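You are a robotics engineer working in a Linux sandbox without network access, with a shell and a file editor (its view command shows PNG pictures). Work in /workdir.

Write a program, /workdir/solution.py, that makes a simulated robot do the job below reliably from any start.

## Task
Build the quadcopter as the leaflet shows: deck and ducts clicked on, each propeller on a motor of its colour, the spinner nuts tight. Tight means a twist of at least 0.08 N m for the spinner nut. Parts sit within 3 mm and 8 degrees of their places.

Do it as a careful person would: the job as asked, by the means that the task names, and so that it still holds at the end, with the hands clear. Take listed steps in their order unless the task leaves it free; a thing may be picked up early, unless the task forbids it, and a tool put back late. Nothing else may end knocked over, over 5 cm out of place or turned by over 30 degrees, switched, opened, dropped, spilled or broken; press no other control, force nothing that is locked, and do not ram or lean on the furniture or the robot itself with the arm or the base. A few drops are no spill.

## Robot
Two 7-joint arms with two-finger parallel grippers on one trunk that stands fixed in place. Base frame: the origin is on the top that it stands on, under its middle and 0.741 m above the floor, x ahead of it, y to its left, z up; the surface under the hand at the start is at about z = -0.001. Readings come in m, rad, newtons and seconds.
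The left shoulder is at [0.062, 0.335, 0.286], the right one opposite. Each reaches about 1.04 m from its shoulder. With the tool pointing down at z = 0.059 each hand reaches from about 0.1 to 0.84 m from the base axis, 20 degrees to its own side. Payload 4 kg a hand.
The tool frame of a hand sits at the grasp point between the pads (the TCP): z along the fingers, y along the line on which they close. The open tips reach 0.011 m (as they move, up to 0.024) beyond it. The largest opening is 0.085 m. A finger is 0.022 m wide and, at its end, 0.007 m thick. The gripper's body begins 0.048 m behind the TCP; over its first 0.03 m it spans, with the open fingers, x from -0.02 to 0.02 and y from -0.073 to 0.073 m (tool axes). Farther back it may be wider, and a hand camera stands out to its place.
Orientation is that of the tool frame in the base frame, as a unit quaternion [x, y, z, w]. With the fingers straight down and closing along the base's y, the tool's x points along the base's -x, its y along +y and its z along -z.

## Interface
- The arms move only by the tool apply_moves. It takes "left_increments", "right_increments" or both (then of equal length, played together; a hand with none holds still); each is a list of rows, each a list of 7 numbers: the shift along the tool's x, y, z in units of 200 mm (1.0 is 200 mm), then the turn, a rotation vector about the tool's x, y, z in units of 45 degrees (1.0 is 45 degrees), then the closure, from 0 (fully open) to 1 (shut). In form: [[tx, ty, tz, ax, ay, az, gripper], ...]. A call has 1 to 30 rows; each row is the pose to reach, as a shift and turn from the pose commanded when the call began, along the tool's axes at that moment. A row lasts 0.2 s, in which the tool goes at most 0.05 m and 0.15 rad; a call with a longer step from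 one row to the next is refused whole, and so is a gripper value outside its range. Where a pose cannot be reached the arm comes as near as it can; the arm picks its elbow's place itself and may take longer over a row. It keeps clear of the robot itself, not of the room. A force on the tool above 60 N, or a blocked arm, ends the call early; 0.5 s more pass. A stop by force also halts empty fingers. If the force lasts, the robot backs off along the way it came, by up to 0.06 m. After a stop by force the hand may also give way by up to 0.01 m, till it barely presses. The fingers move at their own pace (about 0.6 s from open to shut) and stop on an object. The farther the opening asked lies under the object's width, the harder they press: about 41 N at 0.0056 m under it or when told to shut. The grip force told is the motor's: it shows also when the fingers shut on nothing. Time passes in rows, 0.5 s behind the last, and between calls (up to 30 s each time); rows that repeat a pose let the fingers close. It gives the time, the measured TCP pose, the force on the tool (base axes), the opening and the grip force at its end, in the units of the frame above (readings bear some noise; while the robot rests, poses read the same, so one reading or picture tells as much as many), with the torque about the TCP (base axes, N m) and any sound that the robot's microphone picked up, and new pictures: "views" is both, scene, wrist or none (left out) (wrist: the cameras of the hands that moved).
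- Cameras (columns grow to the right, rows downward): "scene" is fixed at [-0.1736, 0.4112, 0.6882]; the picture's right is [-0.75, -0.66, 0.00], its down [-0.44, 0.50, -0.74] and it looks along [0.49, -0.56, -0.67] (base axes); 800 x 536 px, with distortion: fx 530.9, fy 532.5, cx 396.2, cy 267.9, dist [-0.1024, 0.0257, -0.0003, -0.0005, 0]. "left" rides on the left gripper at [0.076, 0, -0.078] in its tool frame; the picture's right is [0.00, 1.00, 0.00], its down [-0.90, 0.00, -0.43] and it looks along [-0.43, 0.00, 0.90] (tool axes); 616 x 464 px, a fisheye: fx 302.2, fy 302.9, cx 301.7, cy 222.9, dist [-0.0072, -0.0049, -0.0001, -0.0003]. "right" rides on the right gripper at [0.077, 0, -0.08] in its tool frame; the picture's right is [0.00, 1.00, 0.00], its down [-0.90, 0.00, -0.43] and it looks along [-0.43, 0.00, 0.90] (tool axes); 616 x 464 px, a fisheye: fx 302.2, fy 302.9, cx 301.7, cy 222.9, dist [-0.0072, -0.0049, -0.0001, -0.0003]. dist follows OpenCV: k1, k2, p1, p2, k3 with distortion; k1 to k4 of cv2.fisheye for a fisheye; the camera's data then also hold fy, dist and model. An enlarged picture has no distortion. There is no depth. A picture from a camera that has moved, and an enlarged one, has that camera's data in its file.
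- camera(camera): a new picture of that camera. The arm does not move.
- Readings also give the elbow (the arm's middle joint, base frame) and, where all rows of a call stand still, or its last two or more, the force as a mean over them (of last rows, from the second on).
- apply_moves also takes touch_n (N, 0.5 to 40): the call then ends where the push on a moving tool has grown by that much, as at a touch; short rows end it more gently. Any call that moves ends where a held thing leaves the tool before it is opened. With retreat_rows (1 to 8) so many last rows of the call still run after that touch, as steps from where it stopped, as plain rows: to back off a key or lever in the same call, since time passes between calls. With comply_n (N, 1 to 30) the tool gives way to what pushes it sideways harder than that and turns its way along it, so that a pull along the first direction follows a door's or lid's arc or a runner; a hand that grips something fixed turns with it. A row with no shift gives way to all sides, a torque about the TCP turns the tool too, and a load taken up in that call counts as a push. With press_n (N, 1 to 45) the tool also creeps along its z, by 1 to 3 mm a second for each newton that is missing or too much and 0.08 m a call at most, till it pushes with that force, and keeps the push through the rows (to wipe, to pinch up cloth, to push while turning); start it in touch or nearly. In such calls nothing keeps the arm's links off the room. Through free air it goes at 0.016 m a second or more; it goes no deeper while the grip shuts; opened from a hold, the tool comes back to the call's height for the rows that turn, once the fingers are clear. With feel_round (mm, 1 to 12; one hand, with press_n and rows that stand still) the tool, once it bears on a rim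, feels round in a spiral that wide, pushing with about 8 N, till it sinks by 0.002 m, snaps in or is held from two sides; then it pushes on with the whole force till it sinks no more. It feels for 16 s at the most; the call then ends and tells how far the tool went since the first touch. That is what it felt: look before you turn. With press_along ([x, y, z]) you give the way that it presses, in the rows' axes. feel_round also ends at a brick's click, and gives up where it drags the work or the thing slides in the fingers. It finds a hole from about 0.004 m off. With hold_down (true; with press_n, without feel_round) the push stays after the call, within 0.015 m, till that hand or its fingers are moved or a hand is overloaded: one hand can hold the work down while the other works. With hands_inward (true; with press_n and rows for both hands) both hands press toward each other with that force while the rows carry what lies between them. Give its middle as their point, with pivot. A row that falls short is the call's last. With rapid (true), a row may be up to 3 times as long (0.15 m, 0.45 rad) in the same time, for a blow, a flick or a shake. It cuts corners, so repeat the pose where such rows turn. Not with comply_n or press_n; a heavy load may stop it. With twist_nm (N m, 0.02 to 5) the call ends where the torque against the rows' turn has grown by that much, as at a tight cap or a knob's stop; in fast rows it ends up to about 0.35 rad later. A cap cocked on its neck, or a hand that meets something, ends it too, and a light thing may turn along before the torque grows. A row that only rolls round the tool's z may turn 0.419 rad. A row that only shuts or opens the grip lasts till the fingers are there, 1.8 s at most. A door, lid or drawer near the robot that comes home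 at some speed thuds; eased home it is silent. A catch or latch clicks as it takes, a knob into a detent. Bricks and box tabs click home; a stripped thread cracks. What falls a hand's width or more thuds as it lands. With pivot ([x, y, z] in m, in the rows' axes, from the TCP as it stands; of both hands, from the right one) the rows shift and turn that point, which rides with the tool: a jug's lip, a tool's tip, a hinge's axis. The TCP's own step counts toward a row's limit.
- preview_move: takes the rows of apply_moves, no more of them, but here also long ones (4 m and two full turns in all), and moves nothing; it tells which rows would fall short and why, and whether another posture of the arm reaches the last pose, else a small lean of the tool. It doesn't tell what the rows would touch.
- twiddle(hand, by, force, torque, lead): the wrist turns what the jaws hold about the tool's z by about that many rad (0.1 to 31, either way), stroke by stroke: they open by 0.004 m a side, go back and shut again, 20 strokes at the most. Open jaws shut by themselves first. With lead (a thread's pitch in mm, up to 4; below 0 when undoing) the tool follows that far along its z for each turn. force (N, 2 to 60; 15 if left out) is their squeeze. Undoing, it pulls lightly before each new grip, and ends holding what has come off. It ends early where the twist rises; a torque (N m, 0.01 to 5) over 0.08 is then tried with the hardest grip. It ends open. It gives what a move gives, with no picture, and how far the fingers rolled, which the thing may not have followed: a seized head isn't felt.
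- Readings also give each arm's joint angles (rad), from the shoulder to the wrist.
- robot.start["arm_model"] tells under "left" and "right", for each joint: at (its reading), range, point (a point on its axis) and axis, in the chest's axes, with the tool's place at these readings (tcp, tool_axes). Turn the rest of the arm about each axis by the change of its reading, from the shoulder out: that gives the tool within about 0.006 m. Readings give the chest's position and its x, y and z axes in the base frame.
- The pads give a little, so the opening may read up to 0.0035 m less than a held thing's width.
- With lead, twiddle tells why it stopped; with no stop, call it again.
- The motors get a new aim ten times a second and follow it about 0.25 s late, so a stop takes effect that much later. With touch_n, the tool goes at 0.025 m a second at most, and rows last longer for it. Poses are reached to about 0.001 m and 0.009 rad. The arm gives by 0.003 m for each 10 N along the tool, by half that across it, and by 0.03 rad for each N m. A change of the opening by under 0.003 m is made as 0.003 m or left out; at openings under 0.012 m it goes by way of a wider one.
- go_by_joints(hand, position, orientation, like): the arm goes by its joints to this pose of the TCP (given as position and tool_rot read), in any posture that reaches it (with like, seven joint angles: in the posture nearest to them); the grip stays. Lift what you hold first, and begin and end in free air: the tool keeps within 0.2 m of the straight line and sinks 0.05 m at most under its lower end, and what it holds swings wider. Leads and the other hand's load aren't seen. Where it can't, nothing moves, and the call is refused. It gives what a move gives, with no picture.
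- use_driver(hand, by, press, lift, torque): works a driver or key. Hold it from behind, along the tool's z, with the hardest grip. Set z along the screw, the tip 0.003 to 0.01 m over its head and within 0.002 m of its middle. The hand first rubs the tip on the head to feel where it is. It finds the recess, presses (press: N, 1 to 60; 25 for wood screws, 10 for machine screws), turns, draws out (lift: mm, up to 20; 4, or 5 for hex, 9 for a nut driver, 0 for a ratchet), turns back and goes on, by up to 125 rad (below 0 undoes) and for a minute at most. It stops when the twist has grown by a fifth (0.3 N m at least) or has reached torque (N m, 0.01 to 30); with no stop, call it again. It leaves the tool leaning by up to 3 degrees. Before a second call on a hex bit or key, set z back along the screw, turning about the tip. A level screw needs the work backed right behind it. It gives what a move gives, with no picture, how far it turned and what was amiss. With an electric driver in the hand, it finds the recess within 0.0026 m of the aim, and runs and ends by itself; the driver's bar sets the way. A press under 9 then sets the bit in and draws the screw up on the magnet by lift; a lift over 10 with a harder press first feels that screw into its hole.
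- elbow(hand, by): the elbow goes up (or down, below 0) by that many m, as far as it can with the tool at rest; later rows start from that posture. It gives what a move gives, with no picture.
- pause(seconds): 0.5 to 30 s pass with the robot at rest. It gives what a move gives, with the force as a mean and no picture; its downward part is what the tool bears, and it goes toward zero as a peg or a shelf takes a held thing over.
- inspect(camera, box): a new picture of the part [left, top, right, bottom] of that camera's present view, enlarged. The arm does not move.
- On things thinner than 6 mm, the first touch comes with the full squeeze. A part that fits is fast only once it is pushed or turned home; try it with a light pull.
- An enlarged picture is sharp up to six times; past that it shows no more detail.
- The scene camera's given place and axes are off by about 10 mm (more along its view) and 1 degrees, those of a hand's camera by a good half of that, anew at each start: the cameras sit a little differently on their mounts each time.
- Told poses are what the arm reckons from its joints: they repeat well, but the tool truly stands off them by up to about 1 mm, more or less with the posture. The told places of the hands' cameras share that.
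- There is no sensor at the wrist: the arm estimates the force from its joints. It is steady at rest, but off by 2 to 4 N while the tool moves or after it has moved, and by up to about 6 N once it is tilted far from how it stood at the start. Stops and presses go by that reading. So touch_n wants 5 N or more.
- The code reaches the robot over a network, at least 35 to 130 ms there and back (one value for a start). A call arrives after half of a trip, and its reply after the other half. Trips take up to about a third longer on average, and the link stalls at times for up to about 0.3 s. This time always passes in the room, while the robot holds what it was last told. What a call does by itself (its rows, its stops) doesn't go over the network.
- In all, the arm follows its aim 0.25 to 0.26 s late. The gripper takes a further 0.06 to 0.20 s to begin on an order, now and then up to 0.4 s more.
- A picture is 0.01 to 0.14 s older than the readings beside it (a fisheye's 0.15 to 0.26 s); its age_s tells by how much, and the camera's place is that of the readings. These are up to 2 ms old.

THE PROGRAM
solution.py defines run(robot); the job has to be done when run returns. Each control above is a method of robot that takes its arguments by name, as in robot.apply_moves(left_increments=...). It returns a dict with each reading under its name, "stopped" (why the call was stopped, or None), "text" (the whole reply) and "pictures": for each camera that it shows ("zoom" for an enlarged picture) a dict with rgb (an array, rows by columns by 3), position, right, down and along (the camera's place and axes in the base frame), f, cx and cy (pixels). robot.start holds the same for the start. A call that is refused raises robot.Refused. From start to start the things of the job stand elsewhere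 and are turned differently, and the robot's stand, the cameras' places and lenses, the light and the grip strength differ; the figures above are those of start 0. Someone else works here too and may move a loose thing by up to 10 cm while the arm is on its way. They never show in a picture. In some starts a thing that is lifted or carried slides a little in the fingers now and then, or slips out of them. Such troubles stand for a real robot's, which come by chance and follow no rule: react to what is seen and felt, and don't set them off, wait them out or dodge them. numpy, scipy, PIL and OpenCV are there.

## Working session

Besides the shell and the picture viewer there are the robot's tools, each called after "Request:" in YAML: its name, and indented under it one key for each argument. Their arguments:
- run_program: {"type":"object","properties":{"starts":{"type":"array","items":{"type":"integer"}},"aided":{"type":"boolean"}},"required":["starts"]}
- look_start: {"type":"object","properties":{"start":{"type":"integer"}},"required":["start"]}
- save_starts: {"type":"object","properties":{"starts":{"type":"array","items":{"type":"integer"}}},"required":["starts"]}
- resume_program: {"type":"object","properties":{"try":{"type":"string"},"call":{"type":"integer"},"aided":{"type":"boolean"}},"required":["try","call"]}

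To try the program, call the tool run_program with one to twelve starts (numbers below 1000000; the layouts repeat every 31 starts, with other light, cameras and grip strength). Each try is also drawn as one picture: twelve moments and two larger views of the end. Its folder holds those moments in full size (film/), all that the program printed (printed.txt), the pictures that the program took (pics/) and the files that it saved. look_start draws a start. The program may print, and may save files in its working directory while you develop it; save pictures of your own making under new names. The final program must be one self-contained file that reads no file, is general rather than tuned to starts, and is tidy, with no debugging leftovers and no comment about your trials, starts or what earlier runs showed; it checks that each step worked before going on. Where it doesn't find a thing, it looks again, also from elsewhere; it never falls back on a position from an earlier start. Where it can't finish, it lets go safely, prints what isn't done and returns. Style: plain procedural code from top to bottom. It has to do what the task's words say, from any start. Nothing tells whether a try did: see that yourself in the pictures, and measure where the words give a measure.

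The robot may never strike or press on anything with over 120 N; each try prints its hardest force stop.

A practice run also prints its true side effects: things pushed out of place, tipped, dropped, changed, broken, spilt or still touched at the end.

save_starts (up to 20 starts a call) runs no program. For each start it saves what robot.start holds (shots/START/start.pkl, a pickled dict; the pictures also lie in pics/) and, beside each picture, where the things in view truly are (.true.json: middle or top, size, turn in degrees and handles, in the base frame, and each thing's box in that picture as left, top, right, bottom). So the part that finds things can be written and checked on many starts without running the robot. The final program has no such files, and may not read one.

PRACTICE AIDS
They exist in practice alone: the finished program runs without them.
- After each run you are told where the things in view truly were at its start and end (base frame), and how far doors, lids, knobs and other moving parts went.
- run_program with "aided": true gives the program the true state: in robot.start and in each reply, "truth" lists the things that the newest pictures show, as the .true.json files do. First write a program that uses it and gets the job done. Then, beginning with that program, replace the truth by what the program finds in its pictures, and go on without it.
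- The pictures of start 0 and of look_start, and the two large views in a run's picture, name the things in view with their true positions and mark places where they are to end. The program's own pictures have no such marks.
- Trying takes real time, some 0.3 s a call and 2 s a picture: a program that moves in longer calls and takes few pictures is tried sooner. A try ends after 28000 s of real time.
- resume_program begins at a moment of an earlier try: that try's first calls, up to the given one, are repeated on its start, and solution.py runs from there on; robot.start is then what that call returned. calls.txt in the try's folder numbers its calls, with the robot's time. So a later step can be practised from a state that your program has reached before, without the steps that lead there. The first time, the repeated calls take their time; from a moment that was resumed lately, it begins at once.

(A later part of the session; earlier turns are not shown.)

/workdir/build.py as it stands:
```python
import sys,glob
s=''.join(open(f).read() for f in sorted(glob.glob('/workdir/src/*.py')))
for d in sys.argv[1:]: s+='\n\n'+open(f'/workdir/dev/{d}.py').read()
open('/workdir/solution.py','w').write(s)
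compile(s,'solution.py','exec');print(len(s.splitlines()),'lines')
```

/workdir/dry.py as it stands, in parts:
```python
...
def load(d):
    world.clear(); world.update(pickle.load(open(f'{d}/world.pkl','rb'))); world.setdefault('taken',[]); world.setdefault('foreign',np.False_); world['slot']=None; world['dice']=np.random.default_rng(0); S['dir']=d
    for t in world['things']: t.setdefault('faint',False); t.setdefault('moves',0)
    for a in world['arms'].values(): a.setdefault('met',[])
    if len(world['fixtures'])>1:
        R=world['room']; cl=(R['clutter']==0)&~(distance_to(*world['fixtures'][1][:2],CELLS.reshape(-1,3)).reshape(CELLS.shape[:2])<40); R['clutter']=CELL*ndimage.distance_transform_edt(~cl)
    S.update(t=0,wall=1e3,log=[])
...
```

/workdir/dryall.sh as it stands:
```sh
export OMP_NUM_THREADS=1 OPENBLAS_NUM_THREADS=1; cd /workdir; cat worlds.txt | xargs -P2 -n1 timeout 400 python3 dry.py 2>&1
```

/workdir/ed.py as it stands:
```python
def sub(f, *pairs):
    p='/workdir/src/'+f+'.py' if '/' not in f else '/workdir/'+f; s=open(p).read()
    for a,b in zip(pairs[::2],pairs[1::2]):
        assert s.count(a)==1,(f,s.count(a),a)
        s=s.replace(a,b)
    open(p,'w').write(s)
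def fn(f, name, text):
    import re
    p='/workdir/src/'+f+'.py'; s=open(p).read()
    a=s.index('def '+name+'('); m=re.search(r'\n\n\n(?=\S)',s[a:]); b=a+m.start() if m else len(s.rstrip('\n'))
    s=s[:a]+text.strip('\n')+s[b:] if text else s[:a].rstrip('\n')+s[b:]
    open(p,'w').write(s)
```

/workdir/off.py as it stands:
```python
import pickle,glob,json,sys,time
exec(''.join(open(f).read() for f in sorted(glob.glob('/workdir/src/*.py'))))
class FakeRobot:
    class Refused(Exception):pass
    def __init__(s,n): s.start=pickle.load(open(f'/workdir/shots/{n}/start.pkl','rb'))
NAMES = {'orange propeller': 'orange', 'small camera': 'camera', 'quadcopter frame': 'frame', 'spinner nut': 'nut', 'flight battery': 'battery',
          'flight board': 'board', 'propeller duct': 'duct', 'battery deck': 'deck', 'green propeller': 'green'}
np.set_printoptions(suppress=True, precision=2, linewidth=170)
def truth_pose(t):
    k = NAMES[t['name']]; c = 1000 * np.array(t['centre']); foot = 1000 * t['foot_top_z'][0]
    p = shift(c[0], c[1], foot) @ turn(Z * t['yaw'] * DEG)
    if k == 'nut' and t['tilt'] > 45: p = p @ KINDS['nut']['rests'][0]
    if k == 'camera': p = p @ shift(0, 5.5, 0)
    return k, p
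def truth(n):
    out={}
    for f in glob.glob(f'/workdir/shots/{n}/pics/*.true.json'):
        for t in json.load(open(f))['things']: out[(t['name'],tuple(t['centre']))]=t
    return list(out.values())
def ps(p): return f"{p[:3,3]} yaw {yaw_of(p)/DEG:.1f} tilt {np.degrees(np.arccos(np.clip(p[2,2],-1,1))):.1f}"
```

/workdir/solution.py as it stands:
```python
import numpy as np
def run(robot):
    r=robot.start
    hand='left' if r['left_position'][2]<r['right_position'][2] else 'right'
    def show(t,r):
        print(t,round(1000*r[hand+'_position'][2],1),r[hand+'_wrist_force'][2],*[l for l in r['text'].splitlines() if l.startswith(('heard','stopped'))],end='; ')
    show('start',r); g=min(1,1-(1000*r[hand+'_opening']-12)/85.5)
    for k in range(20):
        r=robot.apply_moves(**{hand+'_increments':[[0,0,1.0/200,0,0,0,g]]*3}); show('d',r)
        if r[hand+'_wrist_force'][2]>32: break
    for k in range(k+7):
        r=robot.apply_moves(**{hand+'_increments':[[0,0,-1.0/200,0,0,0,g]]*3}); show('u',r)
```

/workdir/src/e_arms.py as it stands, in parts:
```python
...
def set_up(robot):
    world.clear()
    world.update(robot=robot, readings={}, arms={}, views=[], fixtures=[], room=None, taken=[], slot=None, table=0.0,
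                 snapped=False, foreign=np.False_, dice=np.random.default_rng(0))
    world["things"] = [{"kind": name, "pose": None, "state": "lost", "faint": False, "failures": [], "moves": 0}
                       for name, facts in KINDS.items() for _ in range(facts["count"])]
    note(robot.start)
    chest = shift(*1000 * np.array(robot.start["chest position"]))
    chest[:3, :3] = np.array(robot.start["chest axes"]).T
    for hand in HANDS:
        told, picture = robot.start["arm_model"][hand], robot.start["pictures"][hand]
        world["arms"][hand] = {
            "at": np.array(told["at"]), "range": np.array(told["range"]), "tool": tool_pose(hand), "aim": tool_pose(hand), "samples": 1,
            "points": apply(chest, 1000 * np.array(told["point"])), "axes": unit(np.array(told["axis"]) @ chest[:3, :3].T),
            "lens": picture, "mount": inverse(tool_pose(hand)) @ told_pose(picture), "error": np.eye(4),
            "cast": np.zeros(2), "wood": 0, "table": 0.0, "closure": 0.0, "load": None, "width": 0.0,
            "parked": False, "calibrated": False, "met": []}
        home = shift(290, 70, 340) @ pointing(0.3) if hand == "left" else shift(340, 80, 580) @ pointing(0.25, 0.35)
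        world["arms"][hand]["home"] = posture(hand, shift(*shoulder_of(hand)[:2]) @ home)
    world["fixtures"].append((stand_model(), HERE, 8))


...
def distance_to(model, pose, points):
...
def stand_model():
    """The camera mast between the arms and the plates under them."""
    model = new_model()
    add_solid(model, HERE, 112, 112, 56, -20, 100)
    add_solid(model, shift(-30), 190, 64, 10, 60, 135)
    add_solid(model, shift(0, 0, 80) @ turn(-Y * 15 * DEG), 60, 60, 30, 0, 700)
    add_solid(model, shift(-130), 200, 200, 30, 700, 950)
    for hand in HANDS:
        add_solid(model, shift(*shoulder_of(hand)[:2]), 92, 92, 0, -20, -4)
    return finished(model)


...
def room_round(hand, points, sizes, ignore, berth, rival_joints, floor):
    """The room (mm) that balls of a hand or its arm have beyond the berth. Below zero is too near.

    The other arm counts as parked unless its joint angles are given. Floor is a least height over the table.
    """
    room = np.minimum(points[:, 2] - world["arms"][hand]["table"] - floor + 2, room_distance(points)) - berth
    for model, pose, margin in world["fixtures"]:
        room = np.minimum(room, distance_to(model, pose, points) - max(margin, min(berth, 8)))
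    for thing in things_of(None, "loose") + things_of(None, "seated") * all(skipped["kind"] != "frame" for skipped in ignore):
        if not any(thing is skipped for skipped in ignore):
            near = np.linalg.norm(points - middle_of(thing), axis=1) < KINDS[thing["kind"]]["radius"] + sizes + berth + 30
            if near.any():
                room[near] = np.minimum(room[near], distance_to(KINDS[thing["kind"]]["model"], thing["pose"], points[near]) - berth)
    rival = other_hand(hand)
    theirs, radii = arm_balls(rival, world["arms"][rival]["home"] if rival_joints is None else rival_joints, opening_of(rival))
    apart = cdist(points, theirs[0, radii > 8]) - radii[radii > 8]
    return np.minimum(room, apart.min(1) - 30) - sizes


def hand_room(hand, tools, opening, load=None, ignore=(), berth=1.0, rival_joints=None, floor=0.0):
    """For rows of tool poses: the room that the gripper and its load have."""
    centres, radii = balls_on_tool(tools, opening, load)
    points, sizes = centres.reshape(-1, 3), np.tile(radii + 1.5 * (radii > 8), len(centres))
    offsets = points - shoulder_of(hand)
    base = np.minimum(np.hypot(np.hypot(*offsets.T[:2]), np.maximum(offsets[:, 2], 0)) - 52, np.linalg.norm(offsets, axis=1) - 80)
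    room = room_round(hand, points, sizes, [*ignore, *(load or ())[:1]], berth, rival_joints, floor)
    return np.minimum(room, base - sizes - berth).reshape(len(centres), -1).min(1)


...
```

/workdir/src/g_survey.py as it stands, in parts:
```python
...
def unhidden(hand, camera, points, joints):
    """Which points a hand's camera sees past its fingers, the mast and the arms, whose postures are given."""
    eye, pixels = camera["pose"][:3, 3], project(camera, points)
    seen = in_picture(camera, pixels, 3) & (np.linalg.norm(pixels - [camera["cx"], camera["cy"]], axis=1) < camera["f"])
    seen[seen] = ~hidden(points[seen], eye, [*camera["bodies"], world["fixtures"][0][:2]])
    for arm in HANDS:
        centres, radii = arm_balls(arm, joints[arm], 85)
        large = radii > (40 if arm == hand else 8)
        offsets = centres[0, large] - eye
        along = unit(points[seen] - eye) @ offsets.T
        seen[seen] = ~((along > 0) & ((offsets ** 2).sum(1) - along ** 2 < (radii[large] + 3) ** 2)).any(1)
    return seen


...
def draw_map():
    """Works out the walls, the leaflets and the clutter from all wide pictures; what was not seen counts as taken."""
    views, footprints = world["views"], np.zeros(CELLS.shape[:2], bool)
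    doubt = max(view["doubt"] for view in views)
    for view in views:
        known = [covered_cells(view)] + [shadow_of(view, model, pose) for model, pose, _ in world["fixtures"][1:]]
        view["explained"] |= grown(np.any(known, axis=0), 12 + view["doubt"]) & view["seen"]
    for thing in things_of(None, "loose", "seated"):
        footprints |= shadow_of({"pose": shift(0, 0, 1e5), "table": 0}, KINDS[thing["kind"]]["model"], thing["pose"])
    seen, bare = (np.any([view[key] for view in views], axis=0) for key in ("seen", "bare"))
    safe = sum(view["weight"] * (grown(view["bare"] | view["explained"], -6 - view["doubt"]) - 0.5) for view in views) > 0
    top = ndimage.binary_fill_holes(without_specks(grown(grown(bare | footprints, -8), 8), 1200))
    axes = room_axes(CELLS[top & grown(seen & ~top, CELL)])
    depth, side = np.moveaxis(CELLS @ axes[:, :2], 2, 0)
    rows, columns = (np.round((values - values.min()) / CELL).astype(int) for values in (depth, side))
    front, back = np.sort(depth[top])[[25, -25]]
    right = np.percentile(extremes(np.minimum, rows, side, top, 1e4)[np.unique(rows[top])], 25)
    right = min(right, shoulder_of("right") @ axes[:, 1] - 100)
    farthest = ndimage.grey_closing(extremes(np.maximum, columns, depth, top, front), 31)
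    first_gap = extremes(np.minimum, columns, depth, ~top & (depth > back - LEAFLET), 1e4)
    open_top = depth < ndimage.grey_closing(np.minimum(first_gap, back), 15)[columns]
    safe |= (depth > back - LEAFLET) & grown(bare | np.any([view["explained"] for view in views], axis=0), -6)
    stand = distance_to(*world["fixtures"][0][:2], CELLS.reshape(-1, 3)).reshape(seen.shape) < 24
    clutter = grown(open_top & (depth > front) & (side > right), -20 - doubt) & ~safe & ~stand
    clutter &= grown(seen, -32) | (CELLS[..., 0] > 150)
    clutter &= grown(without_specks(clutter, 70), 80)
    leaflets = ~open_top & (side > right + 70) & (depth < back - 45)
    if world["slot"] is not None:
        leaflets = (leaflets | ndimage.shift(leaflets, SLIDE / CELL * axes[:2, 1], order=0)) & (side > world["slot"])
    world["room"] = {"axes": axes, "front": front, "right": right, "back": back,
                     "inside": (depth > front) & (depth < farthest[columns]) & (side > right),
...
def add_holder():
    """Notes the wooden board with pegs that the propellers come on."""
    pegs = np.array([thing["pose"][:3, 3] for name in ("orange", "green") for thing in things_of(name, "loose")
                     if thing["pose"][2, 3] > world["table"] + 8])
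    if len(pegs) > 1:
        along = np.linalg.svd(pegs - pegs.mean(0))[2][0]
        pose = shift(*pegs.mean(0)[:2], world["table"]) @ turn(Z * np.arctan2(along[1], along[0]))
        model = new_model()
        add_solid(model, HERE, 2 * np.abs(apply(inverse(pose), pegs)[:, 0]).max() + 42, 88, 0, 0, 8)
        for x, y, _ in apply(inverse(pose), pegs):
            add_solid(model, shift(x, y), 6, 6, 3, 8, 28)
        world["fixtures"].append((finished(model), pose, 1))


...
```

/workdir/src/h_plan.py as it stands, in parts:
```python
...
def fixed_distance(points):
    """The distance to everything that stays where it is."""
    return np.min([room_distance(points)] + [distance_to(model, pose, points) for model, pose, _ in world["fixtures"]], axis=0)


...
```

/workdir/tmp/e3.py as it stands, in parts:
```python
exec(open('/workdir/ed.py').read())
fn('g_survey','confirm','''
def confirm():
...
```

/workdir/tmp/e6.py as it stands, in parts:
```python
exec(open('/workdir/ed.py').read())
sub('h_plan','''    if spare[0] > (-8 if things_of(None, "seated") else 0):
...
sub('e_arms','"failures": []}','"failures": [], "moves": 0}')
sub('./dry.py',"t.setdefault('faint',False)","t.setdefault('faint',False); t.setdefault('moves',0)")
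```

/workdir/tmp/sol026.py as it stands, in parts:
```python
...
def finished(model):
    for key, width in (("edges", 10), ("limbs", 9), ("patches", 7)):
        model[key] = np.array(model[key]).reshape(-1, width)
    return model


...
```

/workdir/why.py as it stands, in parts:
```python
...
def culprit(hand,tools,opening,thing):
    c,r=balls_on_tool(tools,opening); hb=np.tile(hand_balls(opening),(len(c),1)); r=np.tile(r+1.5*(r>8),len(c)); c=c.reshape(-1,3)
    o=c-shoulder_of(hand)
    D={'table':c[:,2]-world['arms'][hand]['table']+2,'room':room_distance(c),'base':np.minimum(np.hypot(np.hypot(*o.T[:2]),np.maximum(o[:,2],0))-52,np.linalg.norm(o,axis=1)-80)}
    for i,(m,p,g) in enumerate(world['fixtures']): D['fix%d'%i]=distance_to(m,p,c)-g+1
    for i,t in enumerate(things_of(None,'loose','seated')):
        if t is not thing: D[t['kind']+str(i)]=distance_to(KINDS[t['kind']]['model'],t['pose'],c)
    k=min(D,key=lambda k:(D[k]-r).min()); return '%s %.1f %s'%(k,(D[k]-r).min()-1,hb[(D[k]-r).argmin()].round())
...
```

```bash
cd /workdir && cat > tmp/e7.py <<'EOF'
exec(open('/workdir/ed.py').read())
sub('e_arms','(stand_model(), HERE, 8)','(stand_model(), HERE)',
'''    for model, pose, margin in world["fixtures"]:
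        room = np.minimum(room, distance_to(model, pose, points) - max(margin, min(berth, 8)))''','''    for model, pose in world["fixtures"]:
        room = np.minimum(room, distance_to(model, pose, points) - min(berth, 8))''',
'112, 112, 56, -20, 100','124, 124, 62, -20, 106','190, 64, 10, 60, 135','202, 76, 16, 54, 141','60, 60, 30, 0, 700','72, 72, 36, 0, 700')
sub('g_survey','world["fixtures"][0][:2]])','world["fixtures"][0]])','for model, pose, _ in world["fixtures"][1:]','for model, pose in world["fixtures"][1:]',
'distance_to(*world["fixtures"][0][:2], CELLS.reshape(-1, 3)).reshape(seen.shape) < 24','distance_to(*world["fixtures"][0], CELLS.reshape(-1, 3)).reshape(seen.shape) < 22','(finished(model), pose, 1)','(finished(model), pose)')
sub('h_plan','for model, pose, _ in world["fixtures"]','for model, pose in world["fixtures"]')
sub('./dry.py',"    if len(world['fixtures'])>1:","    world['fixtures']=[(stand_model(),HERE)]+[f[:2] for f in world['fixtures'][1:]]\n    if len(world['fixtures'])>1:")
sub('./why.py',"for i,(m,p,g) in","for i,(m,p) in","-g+1","")
EOF
python3 tmp/e7.py; grep -n "fixtures" src/*.py dev/*.py | cut -c1-150; (bash dryall.sh > tmp/dry.txt; cut -c1-260 tmp/dry.txt)
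```

```text
src/e_arms.py:47:    world.update(robot=robot, readings={}, arms={}, views=[], fixtures=[], room=None, taken=[], slot=None, table=0.0,
src/e_arms.py:64:    world["fixtures"].append((stand_model(), HERE))
src/e_arms.py:240:    for model, pose in world["fixtures"]:
src/g_survey.py:21:    seen[seen] = ~hidden(points[seen], eye, [*camera["bodies"], world["fixtures"][0]])
src/g_survey.py:89:        known = [covered_cells(view)] + [shadow_of(view, model, pose) for model, pose in world["fixtures"][1:]]
src/g_survey.py:106:    stand = distance_to(*world["fixtures"][0], CELLS.reshape(-1, 3)).reshape(seen.shape) < 22
src/g_survey.py:308:        world["fixtures"].append((finished(model), pose))
src/h_plan.py:104:    return np.min([room_distance(points)] + [distance_to(model, pose, points) for model, pose in world["fixtures"]], axis=0)
dev/t7.py:4:    world.update({k:W[k] for k in ('room','things','fixtures','table')}); R=world['room']; A=R['axes']
4_start0   ok  cpu 34 robot 1489 wall 8 r:deck.r nut moves 4
4_start1   ok  cpu 50 robot 1649 wall 8 r:boar.l s:SLIDE nut moves 7
5_start2   ok  cpu 48 robot 1513 wall 2 r:deck.l nut moves 7
4_start3   ok  cpu 39 robot 1513 wall 3 r:fram.r r:deck.l s:SLIDE nut moves 5
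4_start4   ok  cpu 50 robot 1534 wall 4 r:came.r r:duct.l nut moves 6
7_start5   MISSING [('nut', [[63.0, -403.0]])] cpu 46 robot 1379 wall 3 r:fram.l r:came.l r:deck~r nut moves 5
5_start6   ok  cpu 41 robot 1525 wall 10 r:fram.l r:deck.r r:batt.l nut moves 4
5_start8   ok  cpu 33 robot 1474 wall 6 s:SLIDE nut moves 5
7_start7   ok  cpu 78 robot 1679 wall 5 r:fram.r r:boar.r r:deck.r r:gree.r r:duct.l s:SLIDE nut moves 7
5_start9   ok  cpu 42 robot 1544 wall 9 r:deck~r nut moves 6
_start10   ok  cpu 45 robot 1515 wall 1 r:deck.r nut moves 7
_start11   ok  cpu 49 robot 1672 wall 2 r:fram.l r:boar.r r:deck.r s:SLIDE nut moves 8
_start12   ok  cpu 58 robot 1740 wall 4 r:fram.r r:came.r r:duct.r r:gree~r r:oran~r r:gree~r nut moves 7
_start13   ok  cpu 50 robot 1533 wall 3 r:deck.l nut moves 7
_start14   ok  cpu 43 robot 1515 wall 2 r:deck.l nut moves 6
_start15   ok  cpu 42 robot 1492 wall 3  nut moves 7
_start16   ok  cpu 51 robot 1595 wall 6 r:fram.l r:came~r r:deck.r nut moves 6
_start17   ok  cpu 47 robot 1607 wall 5 r:fram.r r:came.r r:deck.r s:SLIDE nut moves 6
_start18   ok  cpu 37 robot 1469 wall 3 s:SLIDE nut moves 6
_start19   ok  cpu 47 robot 1533 wall 6 r:deck.r s:SLIDE nut moves 6
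_start20   ok  cpu 44 robot 1560 wall 4 r:deck.l nut moves 6
```

```bash
cd /workdir && python3 why.py 5_nut 400 | grep -v " base -" | sort -t' ' -k1 | awk '{for(i=1;i<=NF;i++) if($i ~ /^(fix0|fix1|room|table)$/ && $(i+1)>-8) print}' | cut -c1-140 | head -40
```

```text
   [-17.02  -3.22  21.53] yaw -12.3 tilt 137.7 [('l', False), ('r', True)] fix1 -5.4 [ 81.   0. -98.  22.]
   [-19.14  -7.11  13.6 ] yaw -56.3 tilt 104.5 [('l', False), ('r', False)] table 4.5 [ 10. -22.  23.   1.]
```

```bash
cd /workdir && python3 why.py 5_nut 400 | grep "('r', True)" | cut -c1-140 | head -40; python3 - <<'EOF'
import cv2,glob
print(glob.glob('/workdir/shots/5/pics/*.png'))
EOF
```

```text
   [-18.38  -5.08  18.3 ] yaw 149.2 tilt 123.8 [('l', False), ('r', True)] base -2.0 [10. 21. 23.  1.]
   [-17.02  -3.22  21.53] yaw 167.7 tilt 137.7 [('l', False), ('r', True)] base -1.7 [10. 19. 23.  1.]
   [-17.02   3.22  21.53] yaw -167.7 tilt 137.7 [('l', False), ('r', True)] base -17.0 [  7.  38. -27.   8.]
   [-16.96  -6.19  20.22] yaw 157.2 tilt 131.6 [('l', False), ('r', True)] base -1.5 [10. 21. 23.  1.]
   [-17.07  -0.    17.31] yaw -180.0 tilt 140.0 [('l', False), ('r', True)] base -7.7 [  7.  37. -27.   8.]
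   [-14.34  -0.    18.98] yaw -180.0 tilt 150.0 [('l', False), ('r', True)] base -3.7 [ 0. 20. 14.  6.]
   [-14.31  -3.96  24.29] yaw 171.5 tilt 146.8 [('l', False), ('r', True)] base -0.7 [10. 19. 23.  1.]
   [-14.31   3.96  24.29] yaw -171.5 tilt 146.8 [('l', False), ('r', True)] base -12.8 [  7.  38. -27.   8.]
   [-18.38  -5.08  18.3 ] yaw -30.8 tilt 123.8 [('l', False), ('r', True)] base -2.0 [-10. -21.  23.   1.]
   [-14.26   7.62  22.69] yaw -163.9 tilt 138.6 [('l', True), ('r', True)] base -27.0 [  7.  40. -27.   8.]
   [-14.21  10.71  20.21] yaw -157.8 tilt 127.8 [('l', True), ('r', True)] base -42.9 [  8.  45. -38.   8.]
   [-17.02  -3.22  21.53] yaw -12.3 tilt 137.7 [('l', False), ('r', True)] fix1 -5.4 [ 81.   0. -98.  22.]
   [-17.02   3.22  21.53] yaw 12.3 tilt 137.7 [('l', False), ('r', True)] base -17.0 [ -7. -38. -27.   8.]
   [-16.96  -6.19  20.22] yaw -22.8 tilt 131.6 [('l', False), ('r', True)] base -1.5 [-10. -21.  23.   1.]
   [-17.07  -0.    17.31] yaw 0.0 tilt 140.0 [('l', False), ('r', True)] base -7.7 [ -7. -37. -27.   8.]
['/workdir/shots/5/pics/000_scene.png', '/workdir/shots/5/pics/000_left.png', '/workdir/shots/5/pics/000_right.png']
```

View /workdir/shots/5/pics/000_scene.png

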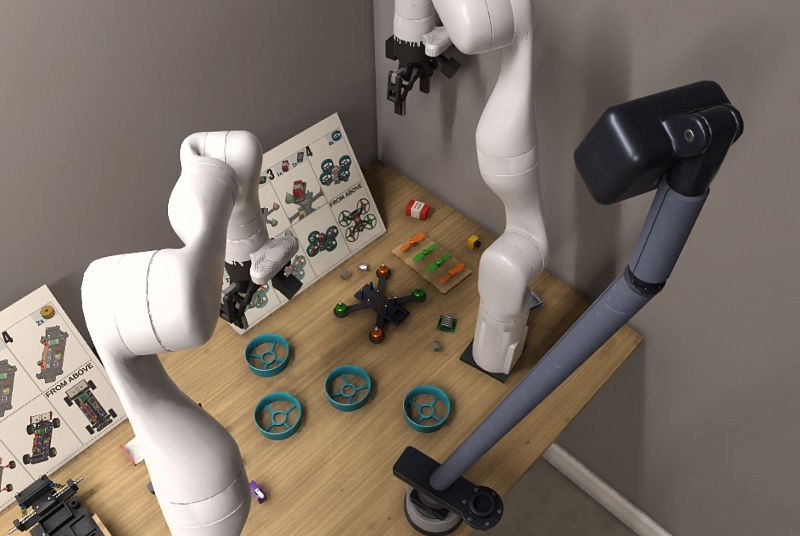

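```bash
cd /workdir && python3 - <<'EOF'
exec(open('/workdir/ed.py').read())
sub('e_arms','np.maximum(offsets[:, 2], 0)) - 52','np.maximum(offsets[:, 2], 0)) - 49')
EOF
OMP_NUM_THREADS=1 python3 dry.py runs/017_start5 | cut -c1-200; python3 build.py dbg; python3 -m pyflakes solution.py 2>/dev/null | head
```

```text
7_start5   ok  cpu 51 robot 1602 wall 3 r:fram.l r:came.l r:deck~r nut moves 6
2292 lines
```

Request:
run_program:
  starts: [95,36,68,38,43,46,47,48,49,50,51,73]

```text
start 95: the program ran to its end; ended at 2176 s after 791 calls; force stops 0; side effects: none; picture: runs/031_start95/film.png
truly, at the start (base frame, m): quadcopter frame middle [0.322, -0.07, 0.019], turned -86.0 degrees; flight board middle [0.189, 0.0, 0.004], turned 155.0 degrees; small camera middle [0.51, -0.112, 0.011], turned 6.0 degrees; flight battery middle [0.058, -0.211, 0.011], turned -111.0 degrees; orange propeller middle [0.296, -0.266, 0.018], turned -88.0 degrees; green propeller middle [0.338, -0.265, 0.018], turned -88.0 degrees; green propeller middle [0.38, -0.263, 0.018], turned -88.0 degrees; orange propeller middle [0.422, -0.262, 0.018], turned -88.0 degrees; battery deck middle [0.308, -0.354, 0.004], turned -85.0 degrees; propeller duct middle [0.332, 0.235, 0.011], turned -10.0 degrees; propeller duct middle [0.324, 0.095, 0.011], turned 112.0 degrees; propeller duct middle [0.564, 0.259, 0.011], turned -100.0 degrees; propeller duct middle [0.448, 0.091, 0.011], turned -102.0 degrees; spinner nut middle [0.474, -0.065, 0.006], turned 28.0 degrees; spinner nut middle [0.487, -0.001, 0.006], turned -19.0 degrees; spinner nut middle [0.421, -0.076, 0.006], turned 12.0 degrees
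truly, at the end (base frame, m): quadcopter frame middle [0.322, -0.065, 0.019], turned -91.0 degrees; flight board middle [0.327, -0.065, 0.02], turned 89.0 degrees; small camera middle [0.265, -0.064, 0.023], turned -91.0 degrees; flight battery middle [0.327, -0.066, 0.052], turned 89.0 degrees; orange propeller middle [0.274, 0.004, 0.029], turned -2.0 degrees; green propeller middle [0.374, 0.002, 0.029], turned 179.0 degrees; green propeller middle [0.271, -0.132, 0.029], turned -1.0 degrees; orange propeller middle [0.371, -0.134, 0.029], turned -1.0 degrees; battery deck middle [0.326, -0.065, 0.042], turned 89.0 degrees; propeller duct middle [0.371, -0.134, 0.023], turned 88.0 degrees; propeller duct middle [0.271, -0.132, 0.023], turned 178.0 degrees; propeller duct middle [0.274, 0.004, 0.023], turned 179.0 degrees; propeller duct middle [0.374, 0.002, 0.023], turned 179.0 degrees; spinner nut middle [0.271, -0.132, 0.044], turned 137.0 degrees; spinner nut middle [0.274, 0.004, 0.044], turned -180.0 degrees; spinner nut middle [0.371, -0.134, 0.044], turned -104.0 degrees
The quadcopter is built.

start 36: the program ran to its end; ended at 2519 s after 1077 calls; force stops 0; side effects: none; picture: runs/031_start36/film.png
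truly, at the start (base frame, m): quadcopter frame middle [0.323, -0.305, 0.022], turned -97.0 degrees; flight board middle [0.18, -0.342, 0.007], turned -73.0 degrees; small camera middle [0.237, -0.563, 0.014], turned -101.0 degrees; flight battery middle [0.404, -0.582, 0.014], turned 99.0 degrees; orange propeller middle [0.235, -0.454, 0.02], turned -103.0 degrees; green propeller middle [0.275, -0.463, 0.02], turned -103.0 degrees; green propeller middle [0.316, -0.473, 0.02], turned -103.0 degrees; orange propeller middle [0.357, -0.483, 0.02], turned -103.0 degrees; battery deck middle [0.064, -0.477, 0.007], turned -27.0 degrees; propeller duct middle [0.333, 0.021, 0.013], turned -99.0 degrees; propeller duct middle [0.108, -0.145, 0.013], turned 178.0 degrees; propeller duct middle [0.438, -0.071, 0.013], turned 22.0 degrees; propeller duct middle [0.259, -0.099, 0.013], turned 51.0 degrees; spinner nut middle [0.073, -0.405, 0.008], turned -5.0 degrees; spinner nut middle [0.168, -0.282, 0.008], turned -53.0 degrees; spinner nut middle [0.433, -0.33, 0.008], turned -100.0 degrees
truly, at the end (base frame, m): quadcopter frame middle [0.323, -0.253, 0.022], turned -104.0 degrees; flight board middle [0.327, -0.254, 0.023], turned 76.0 degrees; small camera middle [0.268, -0.239, 0.026], turned -104.0 degrees; flight battery middle [0.328, -0.254, 0.055], turned 76.0 degrees; orange propeller middle [0.291, -0.175, 0.031], turned -14.0 degrees; green propeller middle [0.259, -0.307, 0.031], turned -14.0 degrees; green propeller middle [0.388, -0.198, 0.031], turned 166.0 degrees; orange propeller middle [0.356, -0.331, 0.031], turned -14.0 degrees; battery deck middle [0.327, -0.254, 0.045], turned -104.0 degrees; propeller duct middle [0.388, -0.199, 0.026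], turned 166.0 degrees; propeller duct middle [0.259, -0.307, 0.026], turned -104.0 degrees; propeller duct middle [0.356, -0.331, 0.026], turned 76.0 degrees; propeller duct middle [0.291, -0.175, 0.026], turned 76.0 degrees; spinner nut middle [0.073, -0.405, 0.008], turned -5.0 degrees; spinner nut middle [0.291, -0.175, 0.046], turned 92.0 degrees; spinner nut middle [0.356, -0.331, 0.046], turned -176.0 degrees
Not fitted: spinner nut.

start 68: the program ran to its end; ended at 2082 s after 754 calls; force stops 0; side effects: none; picture: runs/031_start68/film.png
truly, at the start (base frame, m): quadcopter frame middle [0.229, -0.189, 0.016], turned 40.0 degrees; flight board middle [0.318, -0.564, 0.001], turned -177.0 degrees; small camera middle [0.339, -0.339, 0.008], turned -160.0 degrees; flight battery middle [0.178, -0.479, 0.008], turned 42.0 degrees; orange propeller middle [0.35, -0.451, 0.014], turned -83.0 degrees; green propeller middle [0.392, -0.445, 0.014], turned -83.0 degrees; green propeller middle [0.434, -0.44, 0.014], turned -83.0 degrees; orange propeller middle [0.475, -0.435, 0.014], turned -83.0 degrees; battery deck middle [0.669, -0.448, 0.001], turned -111.0 degrees; propeller duct middle [0.252, 0.048, 0.007], turned 106.0 degrees; propeller duct middle [0.478, -0.296, 0.007], turned -71.0 degrees; propeller duct middle [0.449, 0.112, 0.007], turned 88.0 degrees; propeller duct middle [0.44, -0.029, 0.007], turned 26.0 degrees; spinner nut middle [0.436, -0.214, 0.002], turned 77.0 degrees; spinner nut middle [0.54, -0.438, 0.002], turned 106.0 degrees; spinner nut middle [0.246, -0.32, 0.002], turned 59.0 degrees
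truly, at the end (base frame, m): quadcopter frame middle [0.245, -0.135, 0.016], turned 34.0 degrees; flight board middle [0.242, -0.132, 0.017], turned -146.0 degrees; small camera middle [0.277, -0.183, 0.02], turned 34.0 degrees; flight battery middle [0.242, -0.133, 0.049], turned -146.0 degrees; orange propeller middle [0.216, -0.215, 0.025], turned -56.0 degrees; green propeller middle [0.329, -0.139, 0.025], turned 124.0 degrees; green propeller middle [0.16, -0.132, 0.025], turned -56.0 degrees; orange propeller middle [0.273, -0.056, 0.025], turned -56.0 degrees; battery deck middle [0.242, -0.132, 0.039], turned -146.0 degrees; propeller duct middle [0.216, -0.215, 0.019], turned -147.0 degrees; propeller duct middle [0.329, -0.139, 0.019], turned 124.0 degrees; propeller duct middle [0.273, -0.056, 0.019], turned 34.0 degrees; propeller duct middle [0.16, -0.132, 0.019], turned 34.0 degrees; spinner nut middle [0.216, -0.215, 0.04], turned 169.0 degrees; spinner nut middle [0.16, -0.132, 0.04], turned 106.0 degrees; spinner nut middle [0.273, -0.056, 0.04], turned -83.0 degrees
The quadcopter is built.

start 38: the program ran to its end; ended at 2264 s after 857 calls; force stops 0; side effects: none; picture: runs/031_start38/film.png
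truly, at the start (base frame, m): quadcopter frame middle [0.271, -0.513, 0.013], turned -97.0 degrees; flight board middle [0.157, -0.437, -0.002], turned 44.0 degrees; small camera middle [0.195, -0.631, 0.005], turned 84.0 degrees; flight battery middle [0.052, -0.654, 0.005], turned -18.0 degrees; orange propeller middle [0.236, -0.723, 0.012], turned -92.0 degrees; green propeller middle [0.278, -0.724, 0.012], turned -92.0 degrees; green propeller middle [0.32, -0.725, 0.012], turned -92.0 degrees; orange propeller middle [0.362, -0.726, 0.012], turned -92.0 degrees; battery deck middle [0.096, -0.518, -0.002], turned 45.0 degrees; propeller duct middle [0.257, -0.198, 0.005], turned 78.0 degrees; propeller duct middle [0.221, -0.324, 0.005], turned 36.0 degrees; propeller duct middle [0.489, -0.287, 0.005], turned 8.0 degrees; propeller duct middle [0.355, -0.345, 0.005], turned -110.0 degrees; spinner nut middle [0.404, -0.588, 0.0], turned -128.0 degrees; spinner nut middle [0.398, -0.513, 0.0], turned 96.0 degrees; spinner nut middle [0.147, -0.736, 0.0], turned -78.0 degrees
truly, at the end (base frame, m): quadcopter frame middle [0.341, -0.534, 0.013], turned -103.0 degrees; flight board middle [0.345, -0.534, 0.014], turned 77.0 degrees; small camera middle [0.285, -0.521, 0.017], turned -103.0 degrees; flight battery middle [0.345, -0.535, 0.047], turned 78.0 degrees; orange propeller middle [0.375, -0.611, 0.023], turned 168.0 degrees; green propeller middle [0.404, -0.478, 0.023], turned 168.0 degrees; green propeller middle [0.277, -0.589, 0.023], turned -14.0 degrees; orange propeller middle [0.307, -0.456, 0.023], turned -13.0 degrees; battery deck middle [0.345, -0.534, 0.037], turned 78.0 degrees; propeller duct middle [0.307, -0.456, 0.017], turned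 77.0 degrees; propeller duct middle [0.277, -0.589, 0.017], turned 76.0 degrees; propeller duct middle [0.374, -0.611, 0.017], turned 77.0 degrees; propeller duct middle [0.404, -0.478, 0.017], turned 167.0 degrees; spinner nut middle [0.404, -0.478, 0.038], turned 123.0 degrees; spinner nut middle [0.374, -0.611, 0.038], turned 44.0 degrees; spinner nut middle [0.307, -0.456, 0.038], turned 72.0 degrees
The quadcopter is built.

start 43: the program ran to its end; ended at 2226 s after 806 calls; force stops 0; side effects: none; picture: runs/031_start43/film.png
truly, at the start (base frame, m): quadcopter frame middle [0.397, -0.224, 0.014], turned -98.0 degrees; flight board middle [0.16, -0.135, -0.001], turned -86.0 degrees; small camera middle [0.156, -0.263, 0.006], turned 65.0 degrees; flight battery middle [0.256, -0.238, 0.006], turned 10.0 degrees; orange propeller middle [0.181, -0.403, 0.012], turned -101.0 degrees; green propeller middle [0.222, -0.411, 0.012], turned -101.0 degrees; green propeller middle [0.263, -0.42, 0.012], turned -101.0 degrees; orange propeller middle [0.305, -0.428, 0.012], turned -101.0 degrees; battery deck middle [0.312, -0.538, -0.001], turned 131.0 degrees; propeller duct middle [0.18, 0.099, 0.006], turned 138.0 degrees; propeller duct middle [0.288, -0.064, 0.006], turned -98.0 degrees; propeller duct middle [0.402, -0.062, 0.006], turned 164.0 degrees; propeller duct middle [0.056, -0.182, 0.006], turned -15.0 degrees; spinner nut middle [0.236, -0.301, 0.0], turned -84.0 degrees; spinner nut middle [0.401, -0.607, 0.0], turned 81.0 degrees; spinner nut middle [0.286, -0.336, 0.0], turned 176.0 degrees
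truly, at the end (base frame, m): quadcopter frame middle [0.378, -0.199, 0.014], turned -101.0 degrees; flight board middle [0.382, -0.199, 0.015], turned -102.0 degrees; small camera middle [0.321, -0.187, 0.018], turned -102.0 degrees; flight battery middle [0.382, -0.2, 0.047], turned 78.0 degrees; orange propeller middle [0.342, -0.122, 0.023], turned 169.0 degrees; green propeller middle [0.44, -0.141, 0.023], turned 168.0 degrees; green propeller middle [0.315, -0.255, 0.023], turned -12.0 degrees; orange propeller middle [0.413, -0.275, 0.023], turned 168.0 degrees; battery deck middle [0.381, -0.199, 0.037], turned 79.0 degrees; propeller duct middle [0.413, -0.275, 0.018], turned 168.0 degrees; propeller duct middle [0.342, -0.122, 0.018], turned -101.0 degrees; propeller duct middle [0.44, -0.142, 0.018], turned 79.0 degrees; propeller duct middle [0.315, -0.255, 0.018], turned 79.0 degrees; spinner nut middle [0.413, -0.275, 0.039], turned 51.0 degrees; spinner nut middle [0.315, -0.255, 0.039], turned 61.0 degrees; spinner nut middle [0.44, -0.142, 0.039], turned -37.0 degrees
The quadcopter is built.

start 46: the program ran to its end; ended at 2047 s after 747 calls; force stops 0; side effects: none; picture: runs/031_start46/film.png
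truly, at the start (base frame, m): quadcopter frame middle [0.376, 0.016, 0.016], turned -92.0 degrees; flight board middle [0.191, -0.286, 0.001], turned -5.0 degrees; small camera middle [0.501, -0.081, 0.008], turned -88.0 degrees; flight battery middle [0.486, -0.306, 0.008], turned 118.0 degrees; orange propeller middle [0.329, -0.224, 0.015], turned -82.0 degrees; green propeller middle [0.371, -0.218, 0.015], turned -82.0 degrees; green propeller middle [0.412, -0.212, 0.015], turned -82.0 degrees; orange propeller middle [0.454, -0.206, 0.015], turned -82.0 degrees; battery deck middle [0.349, -0.323, 0.001], turned -86.0 degrees; propeller duct middle [0.054, 0.183, 0.008], turned -60.0 degrees; propeller duct middle [0.155, -0.047, 0.008], turned -167.0 degrees; propeller duct middle [0.301, 0.23, 0.008], turned -86.0 degrees; propeller duct middle [0.198, 0.12, 0.008], turned 22.0 degrees; spinner nut middle [0.526, -0.167, 0.002], turned -11.0 degrees; spinner nut middle [0.223, -0.123, 0.002], turned 21.0 degrees; spinner nut middle [0.626, -0.271, 0.002], turned 48.0 degrees
truly, at the end (base frame, m): quadcopter frame middle [0.38, 0.026, 0.016], turned -96.0 degrees; flight board middle [0.384, 0.025, 0.017], turned -95.0 degrees; small camera middle [0.323, 0.031, 0.02], turned -95.0 degrees; flight battery middle [0.384, 0.025, 0.049], turned 84.0 degrees; orange propeller middle [0.337, 0.098, 0.026], turned -6.0 degrees; green propeller middle [0.324, -0.037, 0.026], turned -6.0 degrees; green propeller middle [0.436, 0.089, 0.026], turned -5.0 degrees; orange propeller middle [0.423, -0.047, 0.026], turned -6.0 degrees; battery deck middle [0.384, 0.025, 0.039], turned 84.0 degrees; propeller duct middle [0.324, -0.037, 0.02], turned 174.0 degrees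; propeller duct middle [0.337, 0.098, 0.02], turned 175.0 degrees; propeller duct middle [0.436, 0.088, 0.02], turned 86.0 degrees; propeller duct middle [0.423, -0.047, 0.02], turned 84.0 degrees; spinner nut middle [0.436, 0.088, 0.041], turned 5.0 degrees; spinner nut middle [0.423, -0.047, 0.041], turned -87.0 degrees; spinner nut middle [0.324, -0.037, 0.041], turned -44.0 degrees
The quadcopter is built.

start 47: the program ran to its end; ended at 2207 s after 785 calls; force stops 0; side effects: none; picture: runs/031_start47/film.png
truly, at the start (base frame, m): quadcopter frame middle [0.238, -0.206, 0.016], turned 166.0 degrees; flight board middle [0.304, -0.006, 0.001], turned -138.0 degrees; small camera middle [0.115, -0.494, 0.008], turned 87.0 degrees; flight battery middle [0.484, -0.461, 0.008], turned 118.0 degrees; orange propeller middle [0.369, -0.392, 0.014], turned -76.0 degrees; green propeller middle [0.41, -0.382, 0.014], turned -76.0 degrees; green propeller middle [0.451, -0.372, 0.014], turned -76.0 degrees; orange propeller middle [0.492, -0.362, 0.014], turned -76.0 degrees; battery deck middle [0.343, -0.509, 0.001], turned -56.0 degrees; propeller duct middle [0.236, 0.098, 0.007], turned 39.0 degrees; propeller duct middle [0.466, -0.162, 0.007], turned 159.0 degrees; propeller duct middle [0.365, 0.112, 0.007], turned -156.0 degrees; propeller duct middle [0.402, -0.009, 0.007], turned -173.0 degrees; spinner nut middle [0.364, -0.12, 0.002], turned 133.0 degrees; spinner nut middle [0.658, -0.474, 0.002], turned -34.0 degrees; spinner nut middle [0.208, -0.413, 0.002], turned 50.0 degrees
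truly, at the end (base frame, m): quadcopter frame middle [0.242, -0.121, 0.016], turned 162.0 degrees; flight board middle [0.241, -0.124, 0.017], turned 162.0 degrees; small camera middle [0.261, -0.066, 0.02], turned 162.0 degrees; flight battery middle [0.242, -0.124, 0.049], turned 162.0 degrees; orange propeller middle [0.323, -0.094, 0.025], turned -108.0 degrees; green propeller middle [0.291, -0.19, 0.025], turned 71.0 degrees; green propeller middle [0.193, -0.052, 0.025], turned 73.0 degrees; orange propeller middle [0.162, -0.147, 0.025], turned -108.0 degrees; battery deck middle [0.241, -0.124, 0.039], turned -19.0 degrees; propeller duct middle [0.323, -0.095, 0.019], turned 161.0 degrees; propeller duct middle [0.291, -0.19, 0.019], turned -18.0 degrees; propeller duct middle [0.194, -0.052, 0.019], turned 161.0 degrees; propeller duct middle [0.162, -0.147, 0.019], turned -109.0 degrees; spinner nut middle [0.162, -0.147, 0.04], turned 49.0 degrees; spinner nut middle [0.194, -0.052, 0.04], turned -104.0 degrees; spinner nut middle [0.291, -0.19, 0.04], turned 49.0 degrees
The quadcopter is built.

start 48: the program ran to its end; ended at 2457 s after 929 calls; force stops 0; side effects: none; picture: runs/031_start48/film.png
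truly, at the start (base frame, m): quadcopter frame middle [0.238, -0.494, 0.017], turned -104.0 degrees; flight board middle [0.127, -0.635, 0.002], turned -104.0 degrees; small camera middle [0.094, -0.551, 0.009], turned 96.0 degrees; flight battery middle [0.052, -0.681, 0.009], turned -90.0 degrees; orange propeller middle [0.262, -0.669, 0.016], turned -92.0 degrees; green propeller middle [0.304, -0.67, 0.016], turned -92.0 degrees; green propeller middle [0.346, -0.672, 0.016], turned -92.0 degrees; orange propeller middle [0.388, -0.673, 0.016], turned -92.0 degrees; battery deck middle [0.102, -0.773, 0.002], turned 115.0 degrees; propeller duct middle [0.059, -0.16, 0.009], turned -99.0 degrees; propeller duct middle [0.173, -0.288, 0.009], turned -176.0 degrees; propeller duct middle [0.193, -0.167, 0.009], turned -88.0 degrees; propeller duct middle [0.354, -0.319, 0.009], turned 51.0 degrees; spinner nut middle [0.092, -0.458, 0.004], turned -65.0 degrees; spinner nut middle [0.345, -0.748, 0.004], turned 156.0 degrees; spinner nut middle [0.376, -0.803, 0.004], turned -171.0 degrees
truly, at the end (base frame, m): quadcopter frame middle [0.302, -0.293, 0.017], turned -110.0 degrees; flight board middle [0.306, -0.294, 0.018], turned -110.0 degrees; small camera middle [0.248, -0.273, 0.021], turned -110.0 degrees; flight battery middle [0.306, -0.294, 0.051], turned 70.0 degrees; orange propeller middle [0.326, -0.373, 0.027], turned -20.0 degrees; green propeller middle [0.372, -0.246, 0.027], turned 161.0 degrees; green propeller middle [0.232, -0.339, 0.027], turned 160.0 degrees; orange propeller middle [0.278, -0.212, 0.027], turned -20.0 degrees; battery deck middle [0.306, -0.294, 0.041], turned -110.0 degrees; propeller duct middle [0.372, -0.245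, 0.021], turned -109.0 degrees; propeller duct middle [0.232, -0.34, 0.021], turned -110.0 degrees; propeller duct middle [0.278, -0.212, 0.021], turned -109.0 degrees; propeller duct middle [0.326, -0.373, 0.021], turned 160.0 degrees; spinner nut middle [0.326, -0.373, 0.042], turned -11.0 degrees; spinner nut middle [0.372, -0.245, 0.042], turned 77.0 degrees; spinner nut middle [0.278, -0.212, 0.042], turned 95.0 degrees
The quadcopter is built.

start 49: the program ran to its end; ended at 2149 s after 762 calls; force stops 0; side effects: none; picture: runs/031_start49/film.png
truly, at the start (base frame, m): quadcopter frame middle [0.41, -0.084, 0.017], turned 27.0 degrees; flight board middle [0.178, 0.007, 0.002], turned 2.0 degrees; small camera middle [0.583, -0.328, 0.009], turned -65.0 degrees; flight battery middle [0.378, -0.368, 0.009], turned 25.0 degrees; orange propeller middle [0.376, -0.253, 0.015], turned -88.0 degrees; green propeller middle [0.418, -0.252, 0.015], turned -88.0 degrees; green propeller middle [0.46, -0.25, 0.015], turned -88.0 degrees; orange propeller middle [0.502, -0.248, 0.015], turned -88.0 degrees; battery deck middle [0.17, -0.197, 0.002], turned 34.0 degrees; propeller duct middle [0.25, 0.215, 0.009], turned -178.0 degrees; propeller duct middle [0.27, 0.088, 0.009], turned -110.0 degrees; propeller duct middle [0.395, 0.236, 0.009], turned 26.0 degrees; propeller duct middle [0.432, 0.085, 0.009], turned -93.0 degrees; spinner nut middle [0.269, -0.147, 0.003], turned 114.0 degrees; spinner nut middle [0.688, -0.315, 0.003], turned 155.0 degrees; spinner nut middle [0.297, -0.323, 0.003], turned 53.0 degrees
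truly, at the end (base frame, m): quadcopter frame middle [0.416, -0.079, 0.017], turned 21.0 degrees; flight board middle [0.414, -0.075, 0.018], turned 21.0 degrees; small camera middle [0.436, -0.132, 0.021], turned 21.0 degrees; flight battery middle [0.414, -0.075, 0.05], turned 21.0 degrees; orange propeller middle [0.461, -0.007, 0.026], turned -69.0 degrees; green propeller middle [0.334, -0.056, 0.026], turned -69.0 degrees; green propeller middle [0.497, -0.101, 0.026], turned -69.0 degrees; orange propeller middle [0.37, -0.149, 0.026], turned -71.0 degrees; battery deck middle [0.414, -0.075, 0.04], turned 21.0 degrees; propeller duct middle [0.497, -0.101, 0.021], turned -70.0 degrees; propeller duct middle [0.37, -0.15, 0.021], turned -159.0 degrees; propeller duct middle [0.334, -0.056, 0.021], turned 20.0 degrees; propeller duct middle [0.461, -0.007, 0.021], turned -159.0 degrees; spinner nut middle [0.334, -0.056, 0.042], turned 150.0 degrees; spinner nut middle [0.37, -0.15, 0.042], turned 136.0 degrees; spinner nut middle [0.461, -0.007, 0.042], turned -50.0 degrees
The quadcopter is built.

start 50: the program did not end by itself; ended at 994 s after 461 calls; force stops 0; side effects: none; picture: runs/031_start50/film.png
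truly, at the start (base frame, m): quadcopter frame middle [0.303, -0.188, 0.017], turned 14.0 degrees; flight board middle [0.148, -0.256, 0.002], turned -96.0 degrees; small camera middle [0.501, -0.205, 0.009], turned 86.0 degrees; flight battery middle [0.54, -0.408, 0.009], turned -144.0 degrees; orange propeller middle [0.398, -0.315, 0.015], turned -76.0 degrees; green propeller middle [0.439, -0.305, 0.015], turned -76.0 degrees; green propeller middle [0.48, -0.294, 0.015], turned -76.0 degrees; orange propeller middle [0.521, -0.284, 0.015], turned -76.0 degrees; battery deck middle [0.283, -0.368, 0.002], turned -89.0 degrees; propeller duct middle [0.153, 0.119, 0.008], turned 5.0 degrees; propeller duct middle [0.264, 0.007, 0.008], turned -80.0 degrees; propeller duct middle [0.356, 0.174, 0.008], turned -53.0 degrees; propeller duct middle [0.4, -0.001, 0.008], turned 173.0 degrees; spinner nut middle [0.521, -0.129, 0.003], turned 124.0 degrees; spinner nut middle [0.45, -0.377, 0.003], turned 109.0 degrees; spinner nut middle [0.47, -0.093, 0.003], turned -4.0 degrees
truly, at the end (base frame, m):

start 51: the program ran to its end; ended at 2223 s after 792 calls; force stops 0; side effects: none; picture: runs/031_start51/film.png
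truly, at the start (base frame, m): quadcopter frame middle [0.334, -0.188, 0.02], turned 173.0 degrees; flight board middle [0.288, -0.068, 0.005], turned -82.0 degrees; small camera middle [0.245, -0.429, 0.012], turned -76.0 degrees; flight battery middle [0.579, -0.442, 0.012], turned -65.0 degrees; orange propeller middle [0.264, -0.334, 0.018], turned -98.0 degrees; green propeller middle [0.306, -0.339, 0.018], turned -98.0 degrees; green propeller middle [0.347, -0.345, 0.018], turned -98.0 degrees; orange propeller middle [0.389, -0.351, 0.018], turned -98.0 degrees; battery deck middle [0.128, -0.21, 0.005], turned -151.0 degrees; propeller duct middle [0.22, 0.127, 0.012], turned 177.0 degrees; propeller duct middle [0.133, -0.066, 0.012], turned 68.0 degrees; propeller duct middle [0.444, 0.138, 0.012], turned -104.0 degrees; propeller duct middle [0.439, 0.002, 0.012], turned 102.0 degrees; spinner nut middle [0.333, -0.441, 0.006], turned 28.0 degrees; spinner nut middle [0.28, -0.477, 0.006], turned 151.0 degrees; spinner nut middle [0.508, -0.118, 0.006], turned 104.0 degrees
truly, at the end (base frame, m): quadcopter frame middle [0.334, -0.186, 0.02], turned 166.0 degrees; flight board middle [0.333, -0.19, 0.021], turned -14.0 degrees; small camera middle [0.348, -0.13, 0.024], turned 166.0 degrees; flight battery middle [0.334, -0.189, 0.053], turned -14.0 degrees; orange propeller middle [0.256, -0.217, 0.029], turned 76.0 degrees; green propeller middle [0.388, -0.25, 0.029], turned 76.0 degrees; green propeller middle [0.28, -0.12, 0.029], turned 76.0 degrees; orange propeller middle [0.412, -0.154, 0.029], turned 76.0 degrees; battery deck middle [0.333, -0.189, 0.043], turned -14.0 degrees; propeller duct middle [0.281, -0.12, 0.024], turned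 76.0 degrees; propeller duct middle [0.412, -0.154, 0.024], turned -14.0 degrees; propeller duct middle [0.388, -0.251, 0.024], turned 77.0 degrees; propeller duct middle [0.256, -0.217, 0.024], turned 164.0 degrees; spinner nut middle [0.256, -0.217, 0.045], turned 175.0 degrees; spinner nut middle [0.412, -0.154, 0.045], turned 49.0 degrees; spinner nut middle [0.388, -0.251, 0.045], turned 104.0 degrees
The quadcopter is built.

start 73: the program ran to its end; ended at 2293 s after 873 calls; force stops 0; side effects: none; picture: runs/031_start73/film.png
truly, at the start (base frame, m): quadcopter frame middle [0.369, -0.318, 0.017], turned -133.0 degrees; flight board middle [0.145, -0.402, 0.002], turned -14.0 degrees; small camera middle [0.225, -0.569, 0.009], turned 166.0 degrees; flight battery middle [0.194, -0.332, 0.009], turned 176.0 degrees; orange propeller middle [0.295, -0.482, 0.015], turned -96.0 degrees; green propeller middle [0.336, -0.486, 0.015], turned -96.0 degrees; green propeller middle [0.378, -0.49, 0.015], turned -96.0 degrees; orange propeller middle [0.42, -0.494, 0.015], turned -96.0 degrees; battery deck middle [0.126, -0.489, 0.002], turned 115.0 degrees; propeller duct middle [0.263, 0.004, 0.008], turned -63.0 degrees; propeller duct middle [0.326, -0.139, 0.008], turned -89.0 degrees; propeller duct middle [0.498, -0.046, 0.008], turned -77.0 degrees; propeller duct middle [0.173, -0.222, 0.008], turned -47.0 degrees; spinner nut middle [0.215, -0.406, 0.003], turned -160.0 degrees; spinner nut middle [0.535, -0.68, 0.003], turned -1.0 degrees; spinner nut middle [0.409, -0.619, 0.003], turned -103.0 degrees
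truly, at the end (base frame, m): quadcopter frame middle [0.358, -0.281, 0.017], turned -137.0 degrees; flight board middle [0.361, -0.283, 0.018], turned 43.0 degrees; small camera middle [0.319, -0.238, 0.021], turned -137.0 degrees; flight battery middle [0.36, -0.284, 0.05], turned -137.0 degrees; orange propeller middle [0.374, -0.198, 0.026], turned -47.0 degrees; green propeller middle [0.274, -0.29, 0.026], turned -48.0 degrees; green propeller middle [0.442, -0.271, 0.026], turned 133.0 degrees; orange propeller middle [0.342, -0.363, 0.026], turned 133.0 degrees; battery deck middle [0.36, -0.284, 0.04], turned -137.0 degrees; propeller duct middle [0.442, -0.272, 0.021], turned 42.0 degrees; propeller duct middle [0.374, -0.198, 0.021], turned -138.0 degrees; propeller duct middle [0.341, -0.364, 0.021], turned -47.0 degrees; propeller duct middle [0.274, -0.29, 0.021], turned 43.0 degrees; spinner nut middle [0.341, -0.364, 0.041], turned 41.0 degrees; spinner nut middle [0.274, -0.29, 0.041], turned -139.0 degrees; spinner nut middle [0.442, -0.272, 0.041], turned -79.0 degrees
The quadcopter is built.
```

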